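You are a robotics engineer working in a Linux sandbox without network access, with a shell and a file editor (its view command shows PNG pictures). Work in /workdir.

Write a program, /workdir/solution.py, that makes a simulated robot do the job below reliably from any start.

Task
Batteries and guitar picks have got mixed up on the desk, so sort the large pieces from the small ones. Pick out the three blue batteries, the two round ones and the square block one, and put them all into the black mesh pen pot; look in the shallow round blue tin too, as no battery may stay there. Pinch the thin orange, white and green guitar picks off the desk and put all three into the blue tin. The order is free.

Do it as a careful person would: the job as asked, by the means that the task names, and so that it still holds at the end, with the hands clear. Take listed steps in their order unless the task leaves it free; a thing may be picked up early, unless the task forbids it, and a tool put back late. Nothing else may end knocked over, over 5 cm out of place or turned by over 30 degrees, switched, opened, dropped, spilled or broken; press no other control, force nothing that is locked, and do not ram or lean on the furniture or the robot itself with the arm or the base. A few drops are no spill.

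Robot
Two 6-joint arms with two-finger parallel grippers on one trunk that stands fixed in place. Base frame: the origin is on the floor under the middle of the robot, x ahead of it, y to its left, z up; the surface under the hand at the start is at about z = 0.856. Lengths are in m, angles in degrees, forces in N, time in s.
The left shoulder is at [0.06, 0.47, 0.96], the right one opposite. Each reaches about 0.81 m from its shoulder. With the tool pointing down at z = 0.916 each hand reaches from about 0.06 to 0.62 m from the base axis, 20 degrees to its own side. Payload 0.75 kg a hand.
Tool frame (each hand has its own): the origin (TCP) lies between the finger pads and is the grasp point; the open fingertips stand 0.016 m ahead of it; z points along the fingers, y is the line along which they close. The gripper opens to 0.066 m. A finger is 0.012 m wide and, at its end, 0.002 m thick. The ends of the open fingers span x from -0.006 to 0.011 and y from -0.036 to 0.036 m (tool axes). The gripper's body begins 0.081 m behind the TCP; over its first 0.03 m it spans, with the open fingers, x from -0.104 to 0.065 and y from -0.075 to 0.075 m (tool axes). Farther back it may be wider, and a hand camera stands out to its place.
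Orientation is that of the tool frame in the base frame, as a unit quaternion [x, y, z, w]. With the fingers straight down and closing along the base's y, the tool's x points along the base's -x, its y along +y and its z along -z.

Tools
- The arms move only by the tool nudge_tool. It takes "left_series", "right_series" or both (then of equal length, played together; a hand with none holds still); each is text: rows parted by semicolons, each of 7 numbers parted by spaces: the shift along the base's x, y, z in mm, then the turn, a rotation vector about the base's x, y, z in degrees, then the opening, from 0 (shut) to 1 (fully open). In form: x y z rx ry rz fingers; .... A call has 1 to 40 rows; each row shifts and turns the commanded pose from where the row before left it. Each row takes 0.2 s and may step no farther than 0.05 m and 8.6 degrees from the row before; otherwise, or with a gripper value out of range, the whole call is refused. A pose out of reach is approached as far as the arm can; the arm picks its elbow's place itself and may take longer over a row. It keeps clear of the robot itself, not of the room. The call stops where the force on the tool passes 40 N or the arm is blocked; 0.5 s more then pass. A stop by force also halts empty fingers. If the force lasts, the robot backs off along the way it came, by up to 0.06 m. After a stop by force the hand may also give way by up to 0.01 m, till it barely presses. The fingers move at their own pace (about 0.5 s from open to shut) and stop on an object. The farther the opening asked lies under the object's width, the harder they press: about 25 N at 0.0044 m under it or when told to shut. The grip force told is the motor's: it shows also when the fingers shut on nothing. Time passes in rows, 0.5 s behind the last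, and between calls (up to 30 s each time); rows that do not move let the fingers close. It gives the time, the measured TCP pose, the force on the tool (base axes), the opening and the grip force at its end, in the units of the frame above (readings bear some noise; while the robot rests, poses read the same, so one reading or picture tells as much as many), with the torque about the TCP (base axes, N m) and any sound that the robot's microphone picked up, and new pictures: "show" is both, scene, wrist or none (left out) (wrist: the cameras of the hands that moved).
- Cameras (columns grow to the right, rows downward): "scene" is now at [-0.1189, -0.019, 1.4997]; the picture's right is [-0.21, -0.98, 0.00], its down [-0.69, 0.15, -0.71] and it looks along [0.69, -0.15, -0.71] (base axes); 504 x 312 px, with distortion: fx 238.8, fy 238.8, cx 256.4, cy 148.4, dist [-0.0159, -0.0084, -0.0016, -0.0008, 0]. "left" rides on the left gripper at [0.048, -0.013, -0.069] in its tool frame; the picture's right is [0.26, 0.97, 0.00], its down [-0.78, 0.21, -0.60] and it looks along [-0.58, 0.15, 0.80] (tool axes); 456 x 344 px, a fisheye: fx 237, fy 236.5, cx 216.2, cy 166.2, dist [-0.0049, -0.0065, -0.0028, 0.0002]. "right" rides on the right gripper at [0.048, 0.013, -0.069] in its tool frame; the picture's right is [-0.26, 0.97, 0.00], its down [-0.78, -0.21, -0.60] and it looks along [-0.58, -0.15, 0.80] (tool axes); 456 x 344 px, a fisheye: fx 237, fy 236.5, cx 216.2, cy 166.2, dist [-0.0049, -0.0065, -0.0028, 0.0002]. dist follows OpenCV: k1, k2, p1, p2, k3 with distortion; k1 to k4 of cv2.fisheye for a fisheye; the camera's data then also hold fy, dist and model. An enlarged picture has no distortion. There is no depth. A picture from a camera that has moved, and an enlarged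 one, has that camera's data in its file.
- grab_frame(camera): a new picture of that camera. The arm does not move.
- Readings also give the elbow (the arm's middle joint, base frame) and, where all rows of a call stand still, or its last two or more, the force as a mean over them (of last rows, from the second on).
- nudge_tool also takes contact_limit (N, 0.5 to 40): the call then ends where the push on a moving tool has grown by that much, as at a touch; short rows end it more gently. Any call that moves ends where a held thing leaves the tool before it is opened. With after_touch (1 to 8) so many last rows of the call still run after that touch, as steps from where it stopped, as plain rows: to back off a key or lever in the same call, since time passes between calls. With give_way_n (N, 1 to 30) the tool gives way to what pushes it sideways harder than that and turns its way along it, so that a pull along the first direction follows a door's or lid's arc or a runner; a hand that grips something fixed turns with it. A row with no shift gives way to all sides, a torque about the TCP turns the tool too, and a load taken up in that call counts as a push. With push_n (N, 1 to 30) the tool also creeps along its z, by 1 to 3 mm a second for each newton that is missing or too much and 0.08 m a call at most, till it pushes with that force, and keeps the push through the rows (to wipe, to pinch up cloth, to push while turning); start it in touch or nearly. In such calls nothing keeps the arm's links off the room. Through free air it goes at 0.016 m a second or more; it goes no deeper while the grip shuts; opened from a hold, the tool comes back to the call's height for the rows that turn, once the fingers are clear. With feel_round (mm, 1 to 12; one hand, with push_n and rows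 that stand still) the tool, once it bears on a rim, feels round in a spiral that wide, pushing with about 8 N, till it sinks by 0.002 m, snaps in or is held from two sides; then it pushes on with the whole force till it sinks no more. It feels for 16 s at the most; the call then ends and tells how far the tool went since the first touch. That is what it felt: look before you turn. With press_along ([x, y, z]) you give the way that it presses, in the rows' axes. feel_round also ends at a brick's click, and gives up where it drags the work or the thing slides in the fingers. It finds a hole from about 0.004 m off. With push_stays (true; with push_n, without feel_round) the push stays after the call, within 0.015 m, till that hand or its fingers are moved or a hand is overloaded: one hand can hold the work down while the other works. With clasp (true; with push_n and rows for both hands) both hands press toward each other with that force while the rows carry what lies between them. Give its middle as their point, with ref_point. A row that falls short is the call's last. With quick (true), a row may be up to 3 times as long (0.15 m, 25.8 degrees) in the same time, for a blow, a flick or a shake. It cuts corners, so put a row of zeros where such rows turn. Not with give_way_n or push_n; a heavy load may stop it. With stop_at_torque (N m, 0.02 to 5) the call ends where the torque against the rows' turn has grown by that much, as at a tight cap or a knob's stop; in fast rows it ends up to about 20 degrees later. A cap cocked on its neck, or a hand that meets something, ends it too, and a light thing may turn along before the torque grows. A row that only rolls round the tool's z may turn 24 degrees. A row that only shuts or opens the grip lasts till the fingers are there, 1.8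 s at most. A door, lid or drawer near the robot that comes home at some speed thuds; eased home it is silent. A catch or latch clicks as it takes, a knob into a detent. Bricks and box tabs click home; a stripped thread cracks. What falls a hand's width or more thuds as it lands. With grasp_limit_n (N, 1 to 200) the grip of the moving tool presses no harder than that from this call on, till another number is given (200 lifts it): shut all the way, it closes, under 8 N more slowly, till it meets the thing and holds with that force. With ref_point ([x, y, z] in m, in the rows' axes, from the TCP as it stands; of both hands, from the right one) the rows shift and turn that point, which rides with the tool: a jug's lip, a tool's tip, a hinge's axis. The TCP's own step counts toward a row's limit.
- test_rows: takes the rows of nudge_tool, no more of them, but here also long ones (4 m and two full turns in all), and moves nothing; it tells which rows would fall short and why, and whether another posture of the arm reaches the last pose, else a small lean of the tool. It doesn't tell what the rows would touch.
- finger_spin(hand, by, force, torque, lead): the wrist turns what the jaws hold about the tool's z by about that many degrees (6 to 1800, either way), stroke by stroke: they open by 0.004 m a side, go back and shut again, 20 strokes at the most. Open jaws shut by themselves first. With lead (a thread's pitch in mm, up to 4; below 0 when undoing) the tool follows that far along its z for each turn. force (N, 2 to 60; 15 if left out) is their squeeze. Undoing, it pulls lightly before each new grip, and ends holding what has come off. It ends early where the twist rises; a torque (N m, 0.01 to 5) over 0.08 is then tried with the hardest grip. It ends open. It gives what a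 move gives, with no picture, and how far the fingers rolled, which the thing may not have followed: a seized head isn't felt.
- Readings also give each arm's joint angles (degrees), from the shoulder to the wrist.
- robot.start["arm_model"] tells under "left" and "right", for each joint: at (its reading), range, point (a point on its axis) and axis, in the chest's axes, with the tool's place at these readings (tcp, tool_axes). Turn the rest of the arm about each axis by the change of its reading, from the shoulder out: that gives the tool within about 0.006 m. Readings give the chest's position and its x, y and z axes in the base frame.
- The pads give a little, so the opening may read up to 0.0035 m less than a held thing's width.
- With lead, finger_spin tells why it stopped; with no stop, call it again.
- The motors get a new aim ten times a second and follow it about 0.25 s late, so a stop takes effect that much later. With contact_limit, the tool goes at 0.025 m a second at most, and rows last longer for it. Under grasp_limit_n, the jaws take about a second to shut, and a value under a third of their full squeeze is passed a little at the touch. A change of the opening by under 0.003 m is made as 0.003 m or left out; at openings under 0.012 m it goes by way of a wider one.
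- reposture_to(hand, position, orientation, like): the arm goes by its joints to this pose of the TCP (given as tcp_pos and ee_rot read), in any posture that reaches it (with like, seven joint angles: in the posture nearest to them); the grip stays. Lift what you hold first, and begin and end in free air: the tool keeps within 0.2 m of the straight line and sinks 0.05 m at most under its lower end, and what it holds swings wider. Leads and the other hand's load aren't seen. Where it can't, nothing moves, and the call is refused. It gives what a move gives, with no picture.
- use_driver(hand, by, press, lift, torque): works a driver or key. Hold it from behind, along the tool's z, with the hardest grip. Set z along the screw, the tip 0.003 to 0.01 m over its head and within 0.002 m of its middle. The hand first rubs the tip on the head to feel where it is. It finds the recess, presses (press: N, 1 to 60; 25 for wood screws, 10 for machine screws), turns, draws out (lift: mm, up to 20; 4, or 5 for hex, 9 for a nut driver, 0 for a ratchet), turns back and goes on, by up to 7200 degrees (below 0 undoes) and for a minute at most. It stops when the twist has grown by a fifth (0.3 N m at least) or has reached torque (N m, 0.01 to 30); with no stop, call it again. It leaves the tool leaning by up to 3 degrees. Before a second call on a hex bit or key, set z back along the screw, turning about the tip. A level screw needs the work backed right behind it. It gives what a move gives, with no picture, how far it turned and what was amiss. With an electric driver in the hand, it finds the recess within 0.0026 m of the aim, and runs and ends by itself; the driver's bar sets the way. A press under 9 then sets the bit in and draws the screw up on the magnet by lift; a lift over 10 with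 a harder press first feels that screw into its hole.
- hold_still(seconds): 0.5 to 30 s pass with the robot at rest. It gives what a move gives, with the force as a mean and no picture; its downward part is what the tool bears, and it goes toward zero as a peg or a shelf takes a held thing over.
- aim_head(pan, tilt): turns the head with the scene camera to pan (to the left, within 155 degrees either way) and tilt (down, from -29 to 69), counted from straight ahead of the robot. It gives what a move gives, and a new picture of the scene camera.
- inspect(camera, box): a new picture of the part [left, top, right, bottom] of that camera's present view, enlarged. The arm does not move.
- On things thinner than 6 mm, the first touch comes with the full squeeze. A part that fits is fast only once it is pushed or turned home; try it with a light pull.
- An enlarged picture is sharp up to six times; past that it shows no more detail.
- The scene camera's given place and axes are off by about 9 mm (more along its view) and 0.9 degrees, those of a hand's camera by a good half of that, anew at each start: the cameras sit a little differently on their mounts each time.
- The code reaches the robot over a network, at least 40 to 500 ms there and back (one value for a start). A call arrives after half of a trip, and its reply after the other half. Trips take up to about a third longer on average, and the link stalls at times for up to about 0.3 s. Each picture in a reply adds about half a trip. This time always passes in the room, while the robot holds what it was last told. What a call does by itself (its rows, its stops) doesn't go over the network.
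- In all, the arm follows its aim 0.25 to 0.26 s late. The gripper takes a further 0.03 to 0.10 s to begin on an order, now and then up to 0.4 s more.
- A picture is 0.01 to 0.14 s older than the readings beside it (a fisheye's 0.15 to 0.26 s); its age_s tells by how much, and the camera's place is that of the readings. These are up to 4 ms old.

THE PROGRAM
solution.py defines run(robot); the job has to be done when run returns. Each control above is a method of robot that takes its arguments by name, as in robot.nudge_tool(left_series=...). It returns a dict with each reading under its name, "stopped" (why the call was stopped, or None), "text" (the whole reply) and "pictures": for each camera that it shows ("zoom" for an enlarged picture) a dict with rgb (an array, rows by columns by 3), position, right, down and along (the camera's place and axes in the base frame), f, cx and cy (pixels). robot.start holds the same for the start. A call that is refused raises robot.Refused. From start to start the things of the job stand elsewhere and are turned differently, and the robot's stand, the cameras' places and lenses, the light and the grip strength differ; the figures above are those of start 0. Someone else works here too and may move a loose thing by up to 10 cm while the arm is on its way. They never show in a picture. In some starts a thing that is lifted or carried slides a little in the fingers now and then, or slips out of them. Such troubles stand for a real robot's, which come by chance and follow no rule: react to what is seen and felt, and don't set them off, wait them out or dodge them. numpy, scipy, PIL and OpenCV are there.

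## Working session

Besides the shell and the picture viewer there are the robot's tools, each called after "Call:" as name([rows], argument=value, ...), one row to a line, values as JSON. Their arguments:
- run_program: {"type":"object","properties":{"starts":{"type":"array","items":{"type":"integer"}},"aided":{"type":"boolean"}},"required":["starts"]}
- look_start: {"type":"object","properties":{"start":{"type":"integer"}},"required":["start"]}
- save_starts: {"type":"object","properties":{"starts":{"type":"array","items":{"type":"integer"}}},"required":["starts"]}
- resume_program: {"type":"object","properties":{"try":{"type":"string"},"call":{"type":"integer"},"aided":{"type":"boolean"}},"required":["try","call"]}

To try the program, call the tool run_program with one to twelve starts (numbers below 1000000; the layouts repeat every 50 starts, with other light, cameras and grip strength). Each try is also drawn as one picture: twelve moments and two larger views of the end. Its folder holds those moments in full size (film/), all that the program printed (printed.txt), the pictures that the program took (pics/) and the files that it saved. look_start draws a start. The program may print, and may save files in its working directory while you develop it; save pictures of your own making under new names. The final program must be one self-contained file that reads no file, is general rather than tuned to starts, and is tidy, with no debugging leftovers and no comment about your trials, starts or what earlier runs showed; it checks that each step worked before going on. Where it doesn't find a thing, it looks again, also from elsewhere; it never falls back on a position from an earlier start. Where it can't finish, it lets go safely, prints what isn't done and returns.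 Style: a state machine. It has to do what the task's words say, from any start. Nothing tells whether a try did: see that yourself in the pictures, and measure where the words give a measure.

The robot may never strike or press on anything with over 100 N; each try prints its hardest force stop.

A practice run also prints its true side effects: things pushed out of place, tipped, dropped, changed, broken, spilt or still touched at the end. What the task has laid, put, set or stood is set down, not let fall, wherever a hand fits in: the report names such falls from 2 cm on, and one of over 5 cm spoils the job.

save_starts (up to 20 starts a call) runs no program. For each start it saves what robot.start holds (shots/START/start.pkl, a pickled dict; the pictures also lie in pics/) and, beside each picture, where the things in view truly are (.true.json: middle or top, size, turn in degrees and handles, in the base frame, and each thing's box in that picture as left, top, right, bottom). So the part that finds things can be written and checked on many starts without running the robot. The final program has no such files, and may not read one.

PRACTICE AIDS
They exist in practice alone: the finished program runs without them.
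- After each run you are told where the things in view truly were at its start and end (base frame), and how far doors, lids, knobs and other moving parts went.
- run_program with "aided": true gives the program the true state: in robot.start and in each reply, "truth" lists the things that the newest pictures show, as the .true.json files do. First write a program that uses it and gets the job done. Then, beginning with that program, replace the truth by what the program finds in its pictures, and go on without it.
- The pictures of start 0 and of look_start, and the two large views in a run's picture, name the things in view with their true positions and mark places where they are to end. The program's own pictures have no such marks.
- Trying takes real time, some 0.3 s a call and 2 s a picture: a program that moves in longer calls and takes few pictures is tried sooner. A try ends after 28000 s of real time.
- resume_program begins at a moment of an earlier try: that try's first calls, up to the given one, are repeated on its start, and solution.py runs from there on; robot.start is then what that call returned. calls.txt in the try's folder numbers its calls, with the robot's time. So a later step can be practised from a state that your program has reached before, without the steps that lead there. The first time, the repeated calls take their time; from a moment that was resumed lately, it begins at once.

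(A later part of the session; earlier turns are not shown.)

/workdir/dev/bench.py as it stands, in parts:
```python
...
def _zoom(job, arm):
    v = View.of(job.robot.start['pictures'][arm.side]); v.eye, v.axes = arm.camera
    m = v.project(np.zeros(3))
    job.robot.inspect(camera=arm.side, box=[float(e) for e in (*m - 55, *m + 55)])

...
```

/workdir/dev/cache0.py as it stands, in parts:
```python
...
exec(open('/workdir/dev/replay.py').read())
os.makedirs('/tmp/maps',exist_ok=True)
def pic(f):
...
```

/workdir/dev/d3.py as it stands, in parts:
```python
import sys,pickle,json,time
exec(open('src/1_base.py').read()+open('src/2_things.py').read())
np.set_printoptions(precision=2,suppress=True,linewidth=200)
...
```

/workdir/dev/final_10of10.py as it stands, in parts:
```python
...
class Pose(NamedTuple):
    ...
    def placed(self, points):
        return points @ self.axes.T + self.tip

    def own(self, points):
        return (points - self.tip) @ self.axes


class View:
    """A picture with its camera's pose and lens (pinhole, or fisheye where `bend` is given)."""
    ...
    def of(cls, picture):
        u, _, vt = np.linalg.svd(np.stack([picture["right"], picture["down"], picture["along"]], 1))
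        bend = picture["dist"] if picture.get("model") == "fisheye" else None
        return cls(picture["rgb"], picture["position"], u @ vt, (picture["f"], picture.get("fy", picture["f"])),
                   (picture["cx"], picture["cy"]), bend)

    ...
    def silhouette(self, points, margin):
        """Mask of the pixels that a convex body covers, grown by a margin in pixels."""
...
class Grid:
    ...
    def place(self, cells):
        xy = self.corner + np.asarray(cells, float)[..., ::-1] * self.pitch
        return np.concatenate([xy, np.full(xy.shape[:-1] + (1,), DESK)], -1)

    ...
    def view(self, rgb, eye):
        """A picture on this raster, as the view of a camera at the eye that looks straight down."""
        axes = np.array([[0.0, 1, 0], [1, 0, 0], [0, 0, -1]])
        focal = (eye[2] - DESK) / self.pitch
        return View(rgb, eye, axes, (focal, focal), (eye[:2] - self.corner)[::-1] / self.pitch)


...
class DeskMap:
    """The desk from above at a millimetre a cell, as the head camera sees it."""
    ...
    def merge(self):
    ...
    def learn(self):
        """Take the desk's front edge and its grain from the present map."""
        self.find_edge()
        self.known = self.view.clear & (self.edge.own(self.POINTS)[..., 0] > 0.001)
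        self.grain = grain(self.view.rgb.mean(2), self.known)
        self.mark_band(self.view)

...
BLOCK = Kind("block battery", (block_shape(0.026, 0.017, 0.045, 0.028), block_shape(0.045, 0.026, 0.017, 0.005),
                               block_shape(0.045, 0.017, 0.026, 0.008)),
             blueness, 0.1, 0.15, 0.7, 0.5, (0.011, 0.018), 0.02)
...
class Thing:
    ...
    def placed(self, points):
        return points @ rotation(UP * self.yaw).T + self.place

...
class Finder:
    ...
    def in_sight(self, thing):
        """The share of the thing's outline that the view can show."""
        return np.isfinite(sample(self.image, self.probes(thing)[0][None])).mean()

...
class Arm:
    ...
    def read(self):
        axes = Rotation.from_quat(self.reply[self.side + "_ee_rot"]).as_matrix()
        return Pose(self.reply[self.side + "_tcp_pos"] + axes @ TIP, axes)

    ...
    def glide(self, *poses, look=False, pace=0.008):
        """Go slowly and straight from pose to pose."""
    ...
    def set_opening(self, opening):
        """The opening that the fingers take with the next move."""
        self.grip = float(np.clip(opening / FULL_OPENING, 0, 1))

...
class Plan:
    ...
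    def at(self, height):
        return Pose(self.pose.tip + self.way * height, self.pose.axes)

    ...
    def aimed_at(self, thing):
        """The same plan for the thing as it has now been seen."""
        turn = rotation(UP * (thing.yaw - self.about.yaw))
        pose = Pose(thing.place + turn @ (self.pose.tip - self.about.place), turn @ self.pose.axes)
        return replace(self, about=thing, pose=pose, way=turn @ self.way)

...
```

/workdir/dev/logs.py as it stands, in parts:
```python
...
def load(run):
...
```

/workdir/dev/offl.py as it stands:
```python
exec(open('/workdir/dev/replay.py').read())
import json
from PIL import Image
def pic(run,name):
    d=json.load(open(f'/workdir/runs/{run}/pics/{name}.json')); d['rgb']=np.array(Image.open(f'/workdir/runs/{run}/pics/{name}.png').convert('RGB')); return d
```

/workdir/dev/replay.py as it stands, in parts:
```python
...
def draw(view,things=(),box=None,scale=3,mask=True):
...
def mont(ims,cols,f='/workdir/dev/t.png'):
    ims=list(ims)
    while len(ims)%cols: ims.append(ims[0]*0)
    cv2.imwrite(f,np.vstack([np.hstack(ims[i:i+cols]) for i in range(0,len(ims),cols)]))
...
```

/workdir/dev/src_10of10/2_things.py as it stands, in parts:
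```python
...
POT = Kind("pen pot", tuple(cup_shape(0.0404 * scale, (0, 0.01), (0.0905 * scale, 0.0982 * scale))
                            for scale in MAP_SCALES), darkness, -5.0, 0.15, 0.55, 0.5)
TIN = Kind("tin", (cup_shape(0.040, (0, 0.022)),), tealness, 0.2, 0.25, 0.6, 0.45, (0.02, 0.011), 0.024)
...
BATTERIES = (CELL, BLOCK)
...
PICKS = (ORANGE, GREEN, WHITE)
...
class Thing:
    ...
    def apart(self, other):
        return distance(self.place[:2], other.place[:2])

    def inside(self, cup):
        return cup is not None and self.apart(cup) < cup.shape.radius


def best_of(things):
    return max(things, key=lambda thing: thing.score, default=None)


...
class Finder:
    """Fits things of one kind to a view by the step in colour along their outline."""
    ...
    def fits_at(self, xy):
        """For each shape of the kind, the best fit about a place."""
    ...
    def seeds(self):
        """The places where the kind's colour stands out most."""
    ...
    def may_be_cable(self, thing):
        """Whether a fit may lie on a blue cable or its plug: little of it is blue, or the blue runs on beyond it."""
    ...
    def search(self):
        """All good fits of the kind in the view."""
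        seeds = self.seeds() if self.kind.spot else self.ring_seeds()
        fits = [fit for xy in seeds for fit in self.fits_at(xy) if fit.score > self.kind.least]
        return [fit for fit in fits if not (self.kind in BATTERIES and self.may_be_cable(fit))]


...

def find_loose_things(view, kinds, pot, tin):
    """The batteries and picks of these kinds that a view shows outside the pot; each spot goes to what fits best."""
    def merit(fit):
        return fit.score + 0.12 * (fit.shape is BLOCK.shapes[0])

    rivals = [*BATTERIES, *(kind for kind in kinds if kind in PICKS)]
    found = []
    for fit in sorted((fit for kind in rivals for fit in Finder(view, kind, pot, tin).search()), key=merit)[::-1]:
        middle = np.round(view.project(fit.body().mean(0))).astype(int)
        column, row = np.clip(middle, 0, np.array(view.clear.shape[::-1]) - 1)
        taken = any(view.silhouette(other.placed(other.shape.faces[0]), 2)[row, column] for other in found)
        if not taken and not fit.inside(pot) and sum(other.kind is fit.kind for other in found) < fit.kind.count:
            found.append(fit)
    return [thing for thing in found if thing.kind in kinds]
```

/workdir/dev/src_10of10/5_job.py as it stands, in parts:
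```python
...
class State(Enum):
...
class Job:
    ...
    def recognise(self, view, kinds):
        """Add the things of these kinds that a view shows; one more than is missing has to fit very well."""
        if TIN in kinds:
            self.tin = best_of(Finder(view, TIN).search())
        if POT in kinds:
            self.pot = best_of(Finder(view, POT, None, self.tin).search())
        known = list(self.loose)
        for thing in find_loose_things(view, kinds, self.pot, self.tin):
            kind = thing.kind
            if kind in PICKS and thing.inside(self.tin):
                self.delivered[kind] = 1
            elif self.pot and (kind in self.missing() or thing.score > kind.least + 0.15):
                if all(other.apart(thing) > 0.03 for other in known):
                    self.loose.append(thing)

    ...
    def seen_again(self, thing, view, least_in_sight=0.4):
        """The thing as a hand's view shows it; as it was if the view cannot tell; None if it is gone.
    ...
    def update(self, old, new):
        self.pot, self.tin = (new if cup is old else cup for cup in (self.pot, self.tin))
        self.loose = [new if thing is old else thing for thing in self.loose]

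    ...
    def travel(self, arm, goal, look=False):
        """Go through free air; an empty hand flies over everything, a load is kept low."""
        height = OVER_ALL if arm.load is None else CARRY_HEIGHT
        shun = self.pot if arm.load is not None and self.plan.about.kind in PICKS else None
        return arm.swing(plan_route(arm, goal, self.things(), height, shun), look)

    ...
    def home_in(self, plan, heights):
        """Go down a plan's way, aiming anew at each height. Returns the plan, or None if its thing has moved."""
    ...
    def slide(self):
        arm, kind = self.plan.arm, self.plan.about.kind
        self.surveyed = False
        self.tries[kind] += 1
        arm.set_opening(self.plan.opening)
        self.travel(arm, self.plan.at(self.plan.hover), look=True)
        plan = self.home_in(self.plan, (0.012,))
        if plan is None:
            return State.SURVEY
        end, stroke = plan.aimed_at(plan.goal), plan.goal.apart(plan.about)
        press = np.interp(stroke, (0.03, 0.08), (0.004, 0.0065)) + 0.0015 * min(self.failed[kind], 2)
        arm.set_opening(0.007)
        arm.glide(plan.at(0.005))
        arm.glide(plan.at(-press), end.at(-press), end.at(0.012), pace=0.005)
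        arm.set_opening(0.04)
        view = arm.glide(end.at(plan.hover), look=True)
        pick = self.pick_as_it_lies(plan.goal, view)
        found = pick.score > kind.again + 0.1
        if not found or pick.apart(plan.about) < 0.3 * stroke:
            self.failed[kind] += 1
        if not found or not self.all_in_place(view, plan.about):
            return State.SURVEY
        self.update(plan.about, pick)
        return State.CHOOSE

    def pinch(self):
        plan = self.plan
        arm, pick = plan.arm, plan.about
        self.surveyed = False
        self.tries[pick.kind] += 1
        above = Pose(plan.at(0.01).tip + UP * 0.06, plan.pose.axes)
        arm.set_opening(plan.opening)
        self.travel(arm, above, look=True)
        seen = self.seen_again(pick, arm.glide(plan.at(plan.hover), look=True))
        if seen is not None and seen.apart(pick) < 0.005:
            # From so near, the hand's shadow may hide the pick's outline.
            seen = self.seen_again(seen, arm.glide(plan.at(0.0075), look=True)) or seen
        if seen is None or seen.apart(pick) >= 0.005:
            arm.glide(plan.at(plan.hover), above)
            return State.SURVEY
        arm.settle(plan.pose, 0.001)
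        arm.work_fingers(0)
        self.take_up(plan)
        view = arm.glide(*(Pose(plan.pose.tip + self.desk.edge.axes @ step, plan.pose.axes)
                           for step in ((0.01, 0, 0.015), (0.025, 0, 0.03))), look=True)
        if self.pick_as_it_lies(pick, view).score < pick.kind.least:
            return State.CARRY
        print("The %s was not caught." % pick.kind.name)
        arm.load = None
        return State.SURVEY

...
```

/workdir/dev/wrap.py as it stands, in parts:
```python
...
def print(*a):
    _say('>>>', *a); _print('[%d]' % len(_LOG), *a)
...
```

View /workdir/dev/t.png

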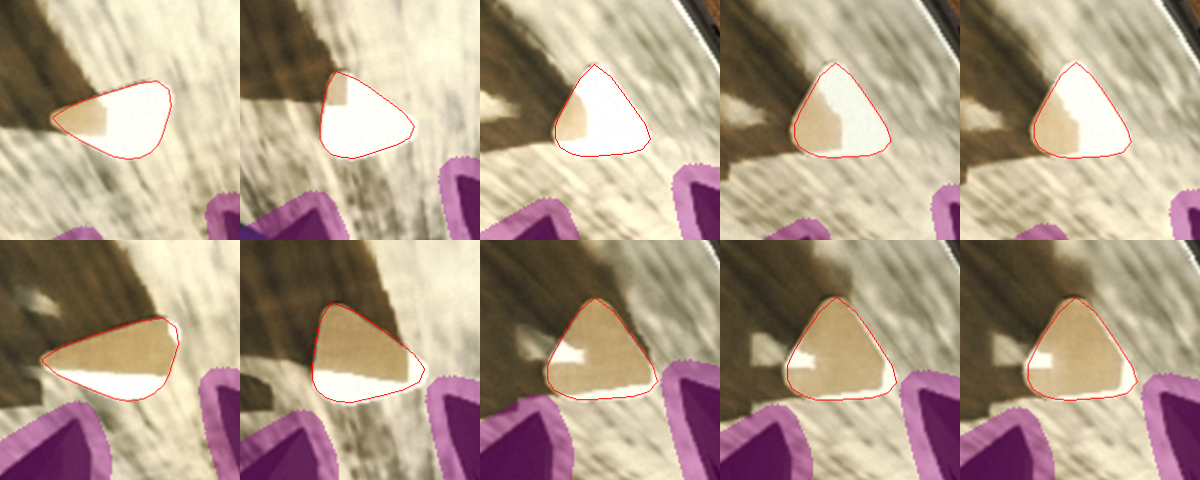

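```bash
cd /workdir && python3 - <<'E'
import sys; sys.path.insert(0,'dev'); from sub import sub
sub('src/2_things.py','''def find_loose_things(view, kinds, pot, tin):
    """The batteries and picks of these kinds that a view shows outside the pot; each spot goes to what fits best."""
''','''def find_loose_things(view, kinds, pot, tin, edge):
    """Batteries and picks of these kinds on the desk, outside the pot; each spot in the view goes to what fits best."""
''')
sub('src/2_things.py','''        if not taken and not fit.inside(pot) and sum(other.kind is fit.kind for other in found) < fit.kind.count:
''','''        loose = edge.own(fit.place)[0] > -0.002 and not fit.inside(pot)
        if loose and not taken and sum(other.kind is fit.kind for other in found) < fit.kind.count:
''')
sub('src/5_job.py','find_loose_things(view, kinds, self.pot, self.tin):','find_loose_things(view, kinds, self.pot, self.tin, self.desk.edge):')
sub('src/5_job.py','''        arm, kind = self.plan.arm, self.plan.about.kind
        self.surveyed = False
        self.tries[kind] += 1
        arm.set_opening(self.plan.opening)
        self.travel(arm, self.plan.at(self.plan.hover), look=True)
        plan = self.home_in(self.plan, (0.012,))
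        if plan is None:
            return State.SURVEY
        end, stroke''','''        plan = self.plan
        arm, kind = plan.arm, plan.about.kind
        self.surveyed = False
        self.tries[kind] += 1
        arm.set_opening(plan.opening)
        # The hand's shadow may hide the pick's outline in one of the two looks.
        seen = self.seen_again(plan.about, self.travel(arm, plan.at(plan.hover), look=True))
        seen = self.seen_again(seen or plan.about, arm.glide(plan.at(0.012), look=True)) or seen
        if seen is None or seen.apart(plan.about) > 0.009:
            arm.glide(plan.at(plan.hover))
            return State.SURVEY
        self.update(plan.about, seen)
        plan = plan.aimed_at(seen)
        end, stroke''')
E
awk 'length>120{print FILENAME": "FNR": "length}' src/*.py; grep -n "find_loose_things" -r dev/*.py | head; nproc
cat > dev/scan_end.py <<'E'
exec(open('/workdir/dev/offl.py').read())
from multiprocessing import Pool
def one(run):
    names=sorted(os.path.basename(f)[:-4] for f in glob.glob(f'/workdir/runs/{run}/pics/*_zoom.png'))[-6:]
    if len(names)<6: return run,None
    try:
        desk=DeskMap.__new__(DeskMap); desk.tilt=np.eye(3); desk.edge=None
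        desk.tiles=[View.of(pic(run,n)) for n in names]
        desk.merge(); desk.learn(); v=desk.view
    except Exception as e: return run,repr(e)
    tin=best_of(Finder(v,TIN).search()); pot=best_of(Finder(v,POT,None,tin).search())
    out=[]
    for k in (*BATTERIES,*PICKS):
        f=Finder(v,k,pot,tin)
        for xy in f.seeds():
            t=best_of(f.fits_at(xy))
            if t.score>k.least-0.12 and not t.inside(pot) and not (k in PICKS and t.inside(tin)) and not (k in BATTERIES and f.may_be_cable(t)):
                out.append((k.name[:6],np.round((t.place[:2]-(desk.edge.tip[0],tin.place[1]))*1000).astype(int).tolist(),round(t.score,2)))
    return run,out
runs=sorted(os.path.basename(r) for r in glob.glob('/workdir/runs/0[23]*') if os.path.basename(r)[:3]>='020')
with Pool(4) as p:
    n=0
    for run,out in p.imap(one,runs):
        n+=1
        if out: print(run,out)
print(n)
E
OMP_NUM_THREADS=1 python3 dev/scan_end.py
```

```text
dev/final_10of10.py:608:def find_loose_things(view, kinds, pot, tin):
dev/final_10of10.py:1313:        for thing in find_loose_things(view, kinds, self.pot, self.tin):
dev/hack1.py:5:_carry, _best_release, _flt = Job.carry, Job.best_release, find_loose_things
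dev/r8.py:7:    L=find_loose_things(v,(*BATTERIES,*PICKS),p,tin)
dev/r9.py:8:    B=find_loose_things(v,(CELL,),pot,tin)
dev/sc.py:12:    for th in find_loose_things(v,(BLOCK,*PICKS),pot,tin):
2<string>:223: RuntimeWarning: invalid value encountered in scalar divide
<string>:223: RuntimeWarning: invalid value encountered in scalar divide
<string>:114: RuntimeWarning: invalid value encountered in cast
<string>:114: RuntimeWarning: invalid value encountered in cast
multiprocessing.pool.RemoteTraceback: 
"""
Traceback (most recent call last):
  File "/workdir/dev/scan_end.py", line 18, in one
    out.append((k.name[:6],np.round((t.place[:2]-(desk.edge.tip[0],tin.place[1]))*1000).astype(int).tolist(),round(t.score,2)))
                                                                   ^^^^^^^^^
AttributeError: 'NoneType' object has no attribute 'place'
"""

The above exception was the direct cause of the following exception:

Traceback (most recent call last):
  File "/workdir/dev/scan_end.py", line 23, in <module>
    for run,out in p.imap(one,runs):
                   ~~~~~~^^^^^^^^^^
AttributeError: 'NoneType' object has no attribute 'place'
```

```bash
cd /workdir && python3 - <<'E'
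s=open('dev/scan_end.py').read()
s=s.replace("""names=sorted(os.path.basename(f)[:-4] for f in glob.glob(f'/workdir/runs/{run}/pics/*_zoom.png'))[-6:]
    if len(names)<6: return run,None""","""ns=sorted(int(os.path.basename(f)[:3]) for f in glob.glob(f'/workdir/runs/{run}/pics/*_zoom.png'))
    g=[ns[i:i+6] for i in range(len(ns)-5) if ns[i+5]-ns[i]==5]
    if not g or g[-1][0]<60: return run,'no late survey'
    names=['%03d_zoom'%k for k in g[-1]]""")
s=s.replace("    out=[]\n","    out=[]\n    if tin is None: return run,'no tin'\n")
s=s.replace("Pool(4)","Pool(2)")
open('dev/scan_end.py','w').write(s)
E
OMP_NUM_THREADS=1 timeout 560 python3 dev/scan_end.py 2>&1 | cut -c1-200
```

```text
020_start3 no late survey
021_start3 no late survey
022_start3 no late survey
023_start2 [('orange', [5, 177], 0.96)]
024_start1 no late survey
024_start10 no late survey
024_start2 no late survey
025_start10 [('white ', [-27, -5], 0.58)]
025_start5 [('white ', [-25, -1], 0.59)]
026_start12 [('orange', [197, 123], 0.97), ('green ', [150, -78], 0.99), ('white ', [40, -108], 1.0)]
026_start14 [('round ', [-30, -45], 0.72)]
026_start15 [('round ', [163, -248], 0.73)]
027_start23 [('green ', [28, -75], 1.0)]
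028_start65 [('round ', [-29, -46], 0.74)]
031_start30 [('white ', [-32, -3], 0.58)]
032_start36 [('round ', [413, 379], 0.49), ('round ', [-31, -44], 0.75)]
033_start36 [('round ', [-31, -44], 0.74)]
59
```

```bash
cd /workdir && tail -4 runs/026_start15/printed.txt | cut -c1-300; python3 - <<'E'
exec(open('/workdir/dev/offl.py').read())
run='026_start15'
ns=sorted(int(os.path.basename(f)[:3]) for f in glob.glob(f'/workdir/runs/{run}/pics/*_zoom.png'))
g=[ns[i:i+6] for i in range(len(ns)-5) if ns[i+5]-ns[i]==5]; print(g[-1],ns[-8:])
desk=DeskMap.__new__(DeskMap); desk.tilt=np.eye(3); desk.edge=None
desk.tiles=[View.of(pic(run,'%03d_zoom'%k)) for k in g[-1]]
desk.merge(); desk.learn(); v=desk.view
tin=best_of(Finder(v,TIN).search()); pot=best_of(Finder(v,POT,None,tin).search())
th=find_loose_things(v,(POT,TIN,*BATTERIES,*PICKS),pot,tin,desk.edge)
for t in th: print(t.kind.name,t.place*1000,t.score)
mont([draw(v,[tin,pot]+th,scale=1,mask=False)[::-1,::-1]],1)
E
```

```text
[199] Not done: 1 block battery not seen to go into the pen pot.
pr SU ch SEARCH + + ch ap SU ch SEARCH ch SEARCH ch SEARCH ch SEARCH ch SEARCH ch ap SU ch SEARCH ch SEARCH ch SEARCH ch SEARCH ch SEARCH ch SEARCH ch SEARCH ch SEARCH as as P as s P as s s P ch SU ch fi t=529 cpu=39
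[234, 235, 236, 237, 238, 239] [112, 113, 234, 235, 236, 237, 238, 239]
orange pick [435.5 -10.3 860. ] 0.976168155670166
green pick [457.3   6.  860. ] 0.8554981549580892
round battery [ 472.3 -249.5  856. ] 0.7345684369405111
```

View /workdir/dev/t.png

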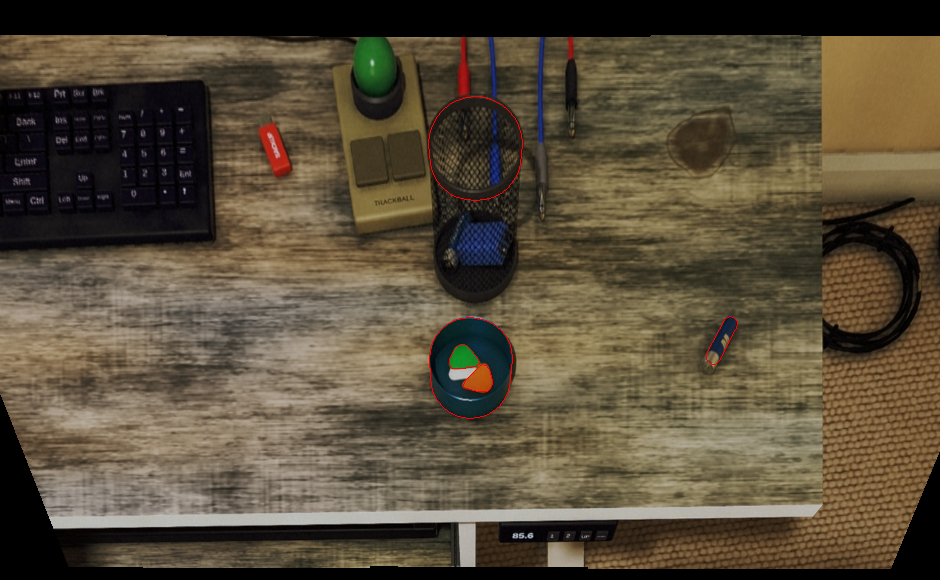

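```bash
cd /workdir && cat > dev/scan_first.py <<'E'
exec(open('/workdir/dev/offl.py').read())
from multiprocessing import Pool
def one(run):
    ns=sorted(int(os.path.basename(f)[:3]) for f in glob.glob(f'/workdir/runs/{run}/pics/*_zoom.png'))
    g=[ns[i:i+6] for i in range(len(ns)-5) if ns[i+5]-ns[i]==5]
    if not g or g[0][0]>12: return run,None,None
    desk=DeskMap.__new__(DeskMap); desk.tilt=np.eye(3); desk.edge=None
    desk.tiles=[View.of(pic(run,'%03d_zoom'%k)) for k in g[0]]
    desk.merge(); desk.learn(); v=desk.view
    tin=best_of(Finder(v,TIN).search()); pot=best_of(Finder(v,POT,None,tin).search())
    th=find_loose_things(v,(*BATTERIES,*PICKS),pot,tin,desk.edge)
    out=[]
    for k in (*BATTERIES,*PICKS):
        f=Finder(v,k,pot,tin)
        for xy in f.seeds():
            t=best_of(f.fits_at(xy))
            if t.score>k.least-0.12 and desk.edge.own(t.place)[0]>-0.002 and not t.inside(pot) and all(t.apart(o)>0.04 for o in th) and not (k in BATTERIES and f.may_be_cable(t)):
                out.append((k.name[:6],np.round((t.place[:2]-(desk.edge.tip[0],tin.place[1]))*1000).astype(int).tolist(),round(t.score,2)))
    return run,out,[(t.kind.name,round(t.score,2)) for t in th]
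runs=sorted(os.path.basename(r) for r in glob.glob('/workdir/runs/0[23]*') if os.path.basename(r)[:3]>='025')
low={}
with Pool(2) as p:
    for run,out,th in p.imap(one,runs):
        if th is None: continue
        if out or len(th)!=6: print(run,out,th if len(th)!=6 else '')
        for n,s in th: low.setdefault(n,[]).append(s)
for n,s in low.items(): print(n,len(s),sorted(s)[:8])
E
OMP_NUM_THREADS=1 timeout 570 python3 dev/scan_first.py 2>&1 | cut -c1-240
```

```text
025_start11 [('round ', [295, 181], 0.59)] 
029_start54 [('round ', [152, -231], 0.79)] [('white pick', 1.0), ('orange pick', 0.96), ('green pick', 0.95), ('round battery', 0.84), ('round battery', 0.81)]
031_start31 [('white ', [89, 396], 0.59)] 
block battery 48 [0.8, 0.86, 0.88, 0.88, 0.89, 0.9, 0.91, 0.91]
white pick 49 [0.99, 0.99, 0.99, 0.99, 1.0, 1.0, 1.0, 1.0]
green pick 49 [0.87, 0.93, 0.94, 0.95, 0.95, 0.95, 0.95, 0.95]
orange pick 49 [0.88, 0.9, 0.93, 0.93, 0.93, 0.93, 0.94, 0.94]
round battery 98 [0.73, 0.73, 0.74, 0.76, 0.78, 0.79, 0.79, 0.79]
```

```bash
cd /workdir && grep -m3 "missing" runs/029_start54/trace.txt | cut -c1-330; python3 - <<'E'
exec(open('/workdir/dev/offl.py').read())
run='029_start54'
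ns=sorted(int(os.path.basename(f)[:3]) for f in glob.glob(f'/workdir/runs/{run}/pics/*_zoom.png'))
g=[ns[i:i+6] for i in range(len(ns)-5) if ns[i+5]-ns[i]==5]
desk=DeskMap.__new__(DeskMap); desk.tilt=np.eye(3); desk.edge=None
desk.tiles=[View.of(pic(run,'%03d_zoom'%k)) for k in g[0]]
desk.merge(); desk.learn(); v=desk.view
tin=best_of(Finder(v,TIN).search()); pot=best_of(Finder(v,POT,None,tin).search())
th=find_loose_things(v,(POT,TIN,*BATTERIES,*PICKS),pot,tin,desk.edge)
for t in th: print(t.kind.name,t.place*1000,t.score)
f=Finder(v,BLOCK,pot,tin)
for xy in f.seeds(): print(xy*1000,[(round(t.score,2),f.may_be_cable(t)) for t in f.fits_at(xy)])
mont([draw(v,[tin,pot]+th,scale=1,mask=False)[::-1,::-1]],1)
E
```

```text
[23]     ['pen p1(486.9,74.9,0;0.88)', 'tin0(423.9,-45.2,0;0.90)', 'white0(345.3,-222.2,261;1.00)', 'orang0(445.5,181.0,25;0.96)', 'round0(423.8,-50.9,90;0.84)'] missing ['round battery', 'block battery', 'green pick']
[24]     ['pen p1(486.9,74.9,0;0.88)', 'tin0(423.9,-45.2,0;0.90)', 'white0(345.3,-222.2,261;1.00)', 'orang0(445.5,181.0,25;0.96)', 'round0(423.8,-50.9,90;0.84)'] missing ['round battery', 'block battery', 'green pick']
[25]     ['pen p1(486.9,74.9,0;0.88)', 'tin0(423.9,-45.2,0;0.90)', 'white0(345.3,-222.2,261;1.00)', 'orang0(445.5,181.0,25;0.96)', 'round0(423.8,-50.9,90;0.84)'] missing ['round battery', 'block battery', 'green pick']
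white pick [ 353.5 -230.7  856. ] 0.9999386469523112
orange pick [451.5 175.  856. ] 0.9617339769999186
green pick [ 533.5 -128.3  856. ] 0.948885440826416
round battery [431.5 -57.6 860. ] 0.8371548652648926
round battery [628.6 119.7 856. ] 0.8085982982928936
[611.1 126.4] [(0.83, True), (0.95, True), (0.99, True)]
[616.9 -73.9] [(0.54, False), (0.39, False), (0.56, False)]
[426.4 -66.1] [(0.23, True), (0.28, True), (0.23, True)]
[ 665.5 -116.6] [(0.17, True), (0.48, True), (0.41, True)]
[702.4 -71.9] [(0.36, True), (0.57, True), (0.42, True)]
[ 453.6 -285.8] [(0.17, True), (0.24, True), (0.23, True)]
```

View /workdir/dev/t.png

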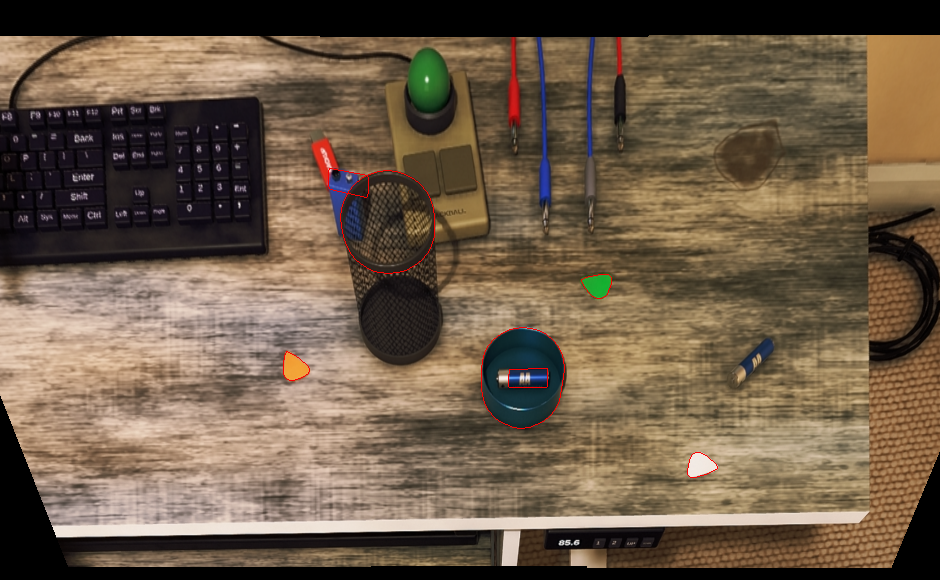

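```bash
cd /workdir && ls runs | awk -F_ '{a[$1]=a[$1]" "substr($2,6)} END{for(k in a) print k":"a[k]}' | sort | tail -16; cat > dev/allmaps.py <<'E'
exec(open('/workdir/dev/offl.py').read())
from multiprocessing import Pool
os.makedirs('/tmp/maps',exist_ok=True)
def one(run):
    ns=sorted(int(os.path.basename(f)[:3]) for f in glob.glob(f'/workdir/runs/{run}/pics/*_zoom.png'))
    g=[]; i=0
    while i<len(ns)-5:
        if ns[i+5]-ns[i]==5: g.append(ns[i:i+6]); i+=6
        else: i+=1
    for grp in g[:1]+g[-1:]:
        f=f'/tmp/maps/{run}_{grp[0]:03d}.pkl'
        if os.path.exists(f): continue
        try:
            desk=DeskMap.__new__(DeskMap); desk.tilt=np.eye(3); desk.edge=None
            desk.tiles=[View.of(pic(run,'%03d_zoom'%k)) for k in grp]
            if np.ptp([t.eye for t in desk.tiles],axis=0).max()>1e-3: continue
            desk.merge(); desk.learn(); v=desk.view
        except Exception as e: continue
        tin=best_of(Finder(v,TIN).search()); pot=best_of(Finder(v,POT,None,tin).search())
        if tin is None or pot is None: print('no cups',run,grp[0]); continue
        pickle.dump(dict(rgb=np.clip(v.rgb,0,255).astype(np.float16),eye=v.eye,clear=v.clear,band=v.band,edge=tuple(desk.edge),tin=tin.place,pot=(POT.shapes.index(pot.shape),pot.place)),open(f,'wb'))
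runs=sorted(os.path.basename(r) for r in glob.glob('/workdir/runs/0[23]*') if os.path.basename(r)[:3]>='023')
with Pool(2) as p: list(p.imap(one,runs))
E
OMP_NUM_THREADS=1 timeout 570 python3 dev/allmaps.py 2>&1 | cut -c1-240; ls /tmp/maps | wc -l
```

```text
018: 1 3
019: 3
020: 3
021: 3
022: 3
023: 0 1 2 3
024: 1 10 2
025: 10 11 2 4 5 6
026: 12 13 14 15 16 7 8 9
027: 15 17 18 19 20 21 22 23
028: 24 25 26 27 28 29 50 53 57 65
029: 51 54 71
030: 51 58 71
031: 30 31 32 33 34
032: 35 36 37 38 39
033: 36
111
```

```bash
cd /workdir && cat >> dev/offl.py <<'E'
def amap(name):
    d=pickle.load(open('/tmp/maps/'+name,'rb')); v=DeskMap.GRID.view(d['rgb'],d['eye']); v.clear=d['clear']; v.band=d['band']
    return v,Thing(POT,POT.shapes[d['pot'][0]],d['pot'][1]),Thing(TIN,TIN.shapes[0],d['tin']),Pose(*d['edge'])
E
cat > dev/scan_area.py <<'E'
exec(open('/workdir/dev/offl.py').read())
from multiprocessing import Pool
def one(name):
    v,pot,tin,edge=amap(name); out=[]
    for k in BATTERIES:
        f=Finder(v,k,pot,tin)
        for xy in f.seeds():
            t=best_of(f.fits_at(xy))
            if t.score>k.least and not t.inside(pot) and edge.own(t.place)[0]>0:
                c=f.image[v.silhouette(t.placed(t.shape.faces[0]),0)]
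                a,b=(c>k.level).sum()/c.size,(c>k.level).sum()/max(np.isfinite(c).sum(),1)
                if a<0.45: out.append('%s%d(%d,%d) s%.2f all%.2f vis%.2f in%.2f'%(k.name[:5],k.shapes.index(t.shape),*((t.place[:2]-(edge.tip[0],tin.place[1]))*1000),t.score,a,b,f.in_sight(t)))
    return name,out
with Pool(2) as p:
    for n,o in p.imap(one,sorted(os.listdir('/tmp/maps'))):
        if o: print(n[:-4],' | '.join(o))
E
OMP_NUM_THREADS=1 timeout 570 python3 dev/scan_area.py 2>&1 | cut -c1-260
```

```text
023_start0_005 round0(392,-9) s0.65 all0.14 vis0.28 in0.50 | block0(394,-12) s0.82 all0.14 vis0.18 in0.73
023_start0_226 round0(388,-13) s0.64 all0.13 vis0.28 in0.51 | block0(394,-16) s0.81 all0.15 vis0.18 in0.77
023_start1_003 round0(345,-54) s0.63 all0.11 vis0.32 in0.40 | round0(393,-11) s0.66 all0.14 vis0.28 in0.51
023_start1_244 round0(351,-54) s0.64 all0.12 vis0.33 in0.42 | round0(394,-10) s0.66 all0.13 vis0.27 in0.51
023_start2_005 round0(409,-10) s0.63 all0.13 vis0.27 in0.51 | block1(423,-13) s1.00 all0.13 vis0.19 in0.50
023_start2_286 round0(410,-10) s0.65 all0.14 vis0.28 in0.51 | block1(422,-13) s1.00 all0.12 vis0.18 in0.49
023_start3_005 round0(394,-17) s0.62 all0.21 vis0.42 in0.48 | block0(390,-9) s0.77 all0.13 vis0.19 in0.65
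023_start3_217 round0(393,-20) s0.63 all0.19 vis0.42 in0.46 | block1(406,-11) s0.74 all0.14 vis0.21 in0.62
024_start10_005 round0(398,-6) s0.64 all0.14 vis0.28 in0.52 | block0(409,-9) s1.00 all0.16 vis0.18 in0.67
024_start10_022 round0(398,-6) s0.65 all0.14 vis0.28 in0.51 | block0(409,-9) s1.00 all0.16 vis0.18 in0.67
024_start1_003 round0(345,-54) s0.63 all0.11 vis0.32 in0.40 | round0(393,-11) s0.66 all0.14 vis0.28 in0.51
024_start2_005 round0(409,-10) s0.63 all0.13 vis0.27 in0.51 | block1(423,-13) s1.00 all0.13 vis0.19 in0.50
024_start2_024 round0(409,-10) s0.62 all0.13 vis0.27 in0.51 | block1(420,-13) s1.00 all0.13 vis0.19 in0.51
025_start10_005 round0(398,-6) s0.64 all0.14 vis0.28 in0.52 | block0(409,-9) s1.00 all0.16 vis0.18 in0.67
025_start10_224 round0(400,-5) s0.64 all0.13 vis0.26 in0.52 | block0(412,-9) s1.00 all0.16 vis0.19 in0.65
025_start11_005 round0(412,-8) s0.62 all0.14 vis0.30 in0.50 | block0(418,-11) s0.94 all0.14 vis0.18 in0.60
025_start11_261 round0(390,-67) s0.71 all0.34 vis0.38 in0.75 | block1(389,-60) s0.80 all0.18 vis0.37 in0.51
025_start2_005 round0(409,-10) s0.63 all0.13 vis0.27 in0.51 | block1(422,-13) s1.00 all0.13 vis0.19 in0.50
025_start2_219 round0(409,-10) s0.64 all0.14 vis0.28 in0.51 | block1(422,-13) s1.00 all0.12 vis0.19 in0.48
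025_start4_005 block2(312,165) s0.98 all0.27 vis0.77 in0.46
025_start5_005 round0(404,-8) s0.64 all0.14 vis0.31 in0.47 | block1(429,-12) s1.00 all0.18 vis0.21 in0.72
025_start5_213 round0(408,-9) s0.64 all0.15 vis0.30 in0.50 | block1(430,-12) s1.00 all0.18 vis0.21 in0.67
025_start6_005 round0(406,-8) s0.64 all0.14 vis0.30 in0.49 | block0(414,-12) s1.00 all0.17 vis0.20 in0.64
025_start6_213 round0(402,-8) s0.63 all0.14 vis0.30 in0.51 | block0(411,-12) s1.00 all0.18 vis0.20 in0.75
026_start12_005 round0(402,-4) s0.66 all0.14 vis0.30 in0.50 | block0(406,-7) s0.99 all0.13 vis0.19 in0.57
026_start12_112 round0(405,-4) s0.67 all0.14 vis0.30 in0.50 | block0(405,-7) s0.99 all0.13 vis0.20 in0.53
026_start13_005 round0(401,-10) s0.63 all0.14 vis0.29 in0.51 | block0(416,-13) s0.90 all0.16 vis0.17 in0.75
026_start13_228 round0(401,-11) s0.63 all0.14 vis0.28 in0.51 | block0(420,-13) s0.84 all0.15 vis0.17 in0.73
026_start14_005 round0(403,-7) s0.61 all0.14 vis0.31 in0.50 | block1(422,-10) s1.00 all0.16 vis0.21 in0.67
026_start14_226 round0(406,-8) s0.61 all0.16 vis0.28 in0.55 | block1(420,-10) s1.00 all0.17 vis0.21 in0.66
026_start15_005 round0(409,-6) s0.63 all0.13 vis0.28 in0.50 | block0(407,-9) s0.98 all0.12 vis0.18 in0.52
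026_start15_234 round0(404,-8) s0.61 all0.14 vis0.30 in0.52 | block0(406,-10) s0.97 all0.13 vis0.18 in0.56
026_start16_005 round0(408,-11) s0.62 all0.14 vis0.28 in0.53 | block1(434,-14) s1.00 all0.17 vis0.18 in0.78
026_start16_210 round0(409,-12) s0.64 all0.15 vis0.28 in0.53 | block1(434,-14) s1.00 all0.17 vis0.19 in0.76
026_start7_005 block1(430,-15) s0.82 all0.19 vis0.19 in0.90
026_start7_238 block1(430,-14) s0.83 all0.19 vis0.19 in0.90
026_start8_005 round0(388,-6) s0.64 all0.15 vis0.30 in0.51 | block1(411,-9) s0.85 all0.18 vis0.20 in0.78
026_start8_226 block1(411,-9) s0.85 all0.18 vis0.20 in0.83
026_start9_005 round0(402,-12) s0.63 all0.14 vis0.30 in0.49 | block0(415,-14) s0.96 all0.16 vis0.18 in0.73
026_start9_228 block0(416,-15) s0.97 all0.16 vis0.19 in0.68
027_start15_005 round0(408,-6) s0.63 all0.13 vis0.30 in0.48 | block0(406,-9) s0.98 all0.12 vis0.18 in0.52
027_start15_247 round0(412,-8) s0.62 all0.15 vis0.29 in0.53 | block0(406,-10) s0.98 all0.11 vis0.18 in0.49
027_start17_005 round0(415,-8) s0.62 all0.14 vis0.27 in0.54 | block1(439,-10) s1.00 all0.16 vis0.19 in0.62
027_start17_219 round0(414,-8) s0.60 all0.15 vis0.27 in0.55 | block1(440,-10) s1.00 all0.16 vis0.19 in0.63
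027_start18_005 round0(394,-10) s0.63 all0.14 vis0.33 in0.49 | block1(410,-13) s0.78 all0.16 vis0.21 in0.69
027_start18_211 round0(391,-20) s0.61 all0.23 vis0.47 in0.48 | block1(404,-13) s0.77 all0.14 vis0.21 in0.65
027_start19_005 round0(403,-9) s0.62 all0.12 vis0.28 in0.49 | block1(423,-14) s1.00 all0.14 vis0.18 in0.65
027_start19_220 round0(405,-10) s0.61 all0.13 vis0.27 in0.52 | block1(423,-14) s1.00 all0.14 vis0.18 in0.64
027_start20_005 round0(405,-8) s0.64 all0.14 vis0.29 in0.51 | block0(396,-11) s0.79 all0.12 vis0.18 in0.64
027_start20_258 round0(402,-8) s0.62 all0.13 vis0.31 in0.48 | block0(396,-11) s0.79 all0.13 vis0.18 in0.65
027_start22_005 round0(411,-9) s0.64 all0.13 vis0.30 in0.47 | block1(430,-13) s1.00 all0.16 vis0.20 in0.67
027_start22_230 round0(411,-12) s0.65 all0.14 vis0.27 in0.52 | block1(439,-16) s1.00 all0.16 vis0.19 in0.60
027_start23_005 round0(396,-21) s0.63 all0.20 vis0.38 in0.50 | block1(402,-12) s0.76 all0.12 vis0.19 in0.58
027_start23_190 block1(409,-12) s0.78 all0.14 vis0.19 in0.65
028_start24_005 round0(370,-53) s0.63 all0.14 vis0.34 in0.43 | round0(415,-7) s0.61 all0.15 vis0.29 in0.53 | block2(435,-10) s0.82 all0.14 vis0.19 in0.56
028_start24_224 round0(370,-53) s0.63 all0.14 vis0.34 in0.43 | round0(418,-7) s0.62 all0.15 vis0.28 in0.55 | block2(434,-10) s0.77 all0.14 vis0.20 in0.54
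028_start25_005 round0(410,-11) s0.65 all0.12 vis0.28 in0.50 | block0(395,-14) s0.99 all0.11 vis0.20 in0.52
028_start25_233 round0(411,-11) s0.60 all0.12 vis0.26 in0.50 | block0(395,-14) s0.99 all0.11 vis0.19 in0.52
028_start26_005 round0(401,-9) s0.63 all0.14 vis0.29 in0.50 | block1(425,-11) s0.83 all0.16 vis0.18 in0.79
028_start26_213 round0(354,-51) s0.60 all0.13 vis0.28 in0.47 | round0(402,-9) s0.65 all0.13 vis0.26 in0.51 | block1(424,-11) s0.82 all0.15 vis0.17 in0.78
028_start27_005 round0(399,-8) s0.63 all0.14 vis0.31 in0.49 | block0(404,-13) s1.00 all0.16 vis0.19 in0.71
028_start27_227 round0(399,-8) s0.60 all0.13 vis0.36 in0.42 | block0(404,-13) s1.00 all0.17 vis0.21 in0.69
028_start29_005 round0(403,-7) s0.61 all0.13 vis0.28 in0.49 | block1(428,-10) s0.80 all0.16 vis0.18 in0.78
028_start29_234 round0(354,-52) s0.62 all0.14 vis0.34 in0.43 | round0(405,-8) s0.64 all0.13 vis0.29 in0.49 | block1(427,-10) s0.78 all0.16 vis0.18 in0.76
028_start50_005 round0(391,-9) s0.65 all0.14 vis0.28 in0.53 | block1(403,-13) s0.77 all0.14 vis0.19 in0.68
028_start50_270 round0(389,-9) s0.63 all0.14 vis0.28 in0.53 | block1(403,-13) s0.75 all0.15 vis0.19 in0.69
028_start53_005 round0(406,-5) s0.64 all0.14 vis0.28 in0.51 | block1(434,-8) s1.00 all0.17 vis0.19 in0.70
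028_start53_218 round0(411,-5) s0.64 all0.15 vis0.28 in0.55 | block1(436,-8) s1.00 all0.16 vis0.19 in0.64
028_start57_005 block0(402,-10) s0.80 all0.17 vis0.17 in0.94
028_start57_252 block0(403,-10) s0.80 all0.17 vis0.17 in0.94
028_start65_005 round0(394,-9) s0.62 all0.16 vis0.31 in0.51 | block1(419,-12) s0.85 all0.19 vis0.21 in0.80 | block1(447,-82) s0.82 all0.18 vis0.19 in0.88
028_start65_222 round0(396,-12) s0.62 all0.16 vis0.31 in0.52 | block1(418,-15) s0.85 all0.19 vis0.22 in0.79 | block1(447,-85) s0.82 all0.18 vis0.19 in0.88
029_start51_003 round0(355,-51) s0.65 all0.13 vis0.32 in0.43
029_start51_411 round0(356,-52) s0.62 all0.13 vis0.34 in0.43 | round0(402,-8) s0.63 all0.13 vis0.29 in0.49 | block2(432,-10) s0.82 all0.14 vis0.17 in0.68
029_start54_005 round0(327,171) s0.81 all0.44 vis0.74 in0.57 | block2(306,165) s0.99 all0.26 vis0.72 in0.46
029_start71_005 round0(394,-9) s0.61 all0.15 vis0.29 in0.52 | block1(408,-12) s0.80 all0.15 vis0.20 in0.69
029_start71_361 round0(397,-9) s0.65 all0.15 vis0.28 in0.52 | block1(408,-13) s0.81 all0.15 vis0.20 in0.67
030_start51_003 round0(355,-51) s0.65 all0.13 vis0.32 in0.43
030_start51_450 round0(355,-52) s0.63 all0.14 vis0.35 in0.42 | block2(431,-10) s0.80 all0.15 vis0.17 in0.67
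030_start58_005 round0(401,-6) s0.61 all0.14 vis0.27 in0.50 | block1(418,-9) s0.80 all0.15 vis0.19 in0.73
030_start58_369 round0(401,-9) s0.61 all0.14 vis0.29 in0.50 | block0(389,-12) s0.74 all0.11 vis0.18 in0.59
030_start71_005 round0(394,-9) s0.61 all0.15 vis0.29 in0.52 | block1(408,-12) s0.80 all0.15 vis0.20 in0.69
030_start71_392 round0(396,-9) s0.64 all0.14 vis0.29 in0.52 | block1(402,-14) s0.75 all0.13 vis0.21 in0.60
031_start30_005 round0(402,-8) s0.63 all0.14 vis0.32 in0.47 | block0(412,-13) s1.00 all0.16 vis0.19 in0.72
031_start30_226 round0(402,-9) s0.63 all0.14 vis0.36 in0.43 | block0(412,-13) s1.00 all0.17 vis0.19 in0.70
031_start31_003 round0(364,-52) s0.64 all0.14 vis0.33 in0.44 | block2(438,-9) s0.79 all0.16 vis0.19 in0.68
031_start31_214 round0(411,-19) s0.63 all0.20 vis0.43 in0.46 | block1(429,-11) s0.75 all0.14 vis0.18 in0.71
031_start32_005 round0(398,-7) s0.62 all0.15 vis0.31 in0.49 | block0(409,-10) s1.00 all0.17 vis0.19 in0.78
031_start32_237 round0(397,-7) s0.63 all0.15 vis0.29 in0.51 | block0(409,-10) s1.00 all0.18 vis0.19 in0.79
031_start33_005 round0(405,-8) s0.63 all0.13 vis0.27 in0.51 | block0(418,-10) s0.88 all0.15 vis0.17 in0.72
031_start33_210 round0(405,-8) s0.62 all0.13 vis0.26 in0.52 | block0(417,-10) s0.89 all0.15 vis0.16 in0.74
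031_start34_005 round0(409,-10) s0.63 all0.14 vis0.31 in0.49 | block1(431,-14) s1.00 all0.17 vis0.21 in0.59
031_start34_226 round0(409,-11) s0.64 all0.14 vis0.32 in0.49 | block1(431,-14) s1.00 all0.16 vis0.21 in0.57
032_start35_005 round0(406,-9) s0.61 all0.14 vis0.30 in0.49 | block0(417,-12) s0.96 all0.16 vis0.18 in0.77
032_start35_222 round0(406,-11) s0.62 all0.14 vis0.29 in0.50 | block0(417,-14) s0.96 all0.17 vis0.18 in0.78
032_start38_005 round0(397,-15) s0.63 all0.13 vis0.30 in0.49 | block0(417,-20) s0.94 all0.16 vis0.17 in0.89
032_start38_219 round0(397,-16) s0.63 all0.14 vis0.29 in0.50 | block0(416,-20) s0.91 all0.17 vis0.17 in0.90
032_start39_005 round0(412,-14) s0.64 all0.14 vis0.29 in0.50 | block0(422,-18) s0.99 all0.11 vis0.18 in0.47
032_start39_215 round0(407,-14) s0.63 all0.13 vis0.29 in0.51 | block0(407,-17) s0.99 all0.12 vis0.18 in0.53
033_start36_005 round0(409,-8) s0.64 all0.14 vis0.30 in0.51 | block0(400,-12) s0.99 all0.12 vis0.21 in0.42
033_start36_305 round0(409,-9) s0.64 all0.15 vis0.31 in0.52 | block0(398,-12) s0.99 all0.12 vis0.21 in0.45
```

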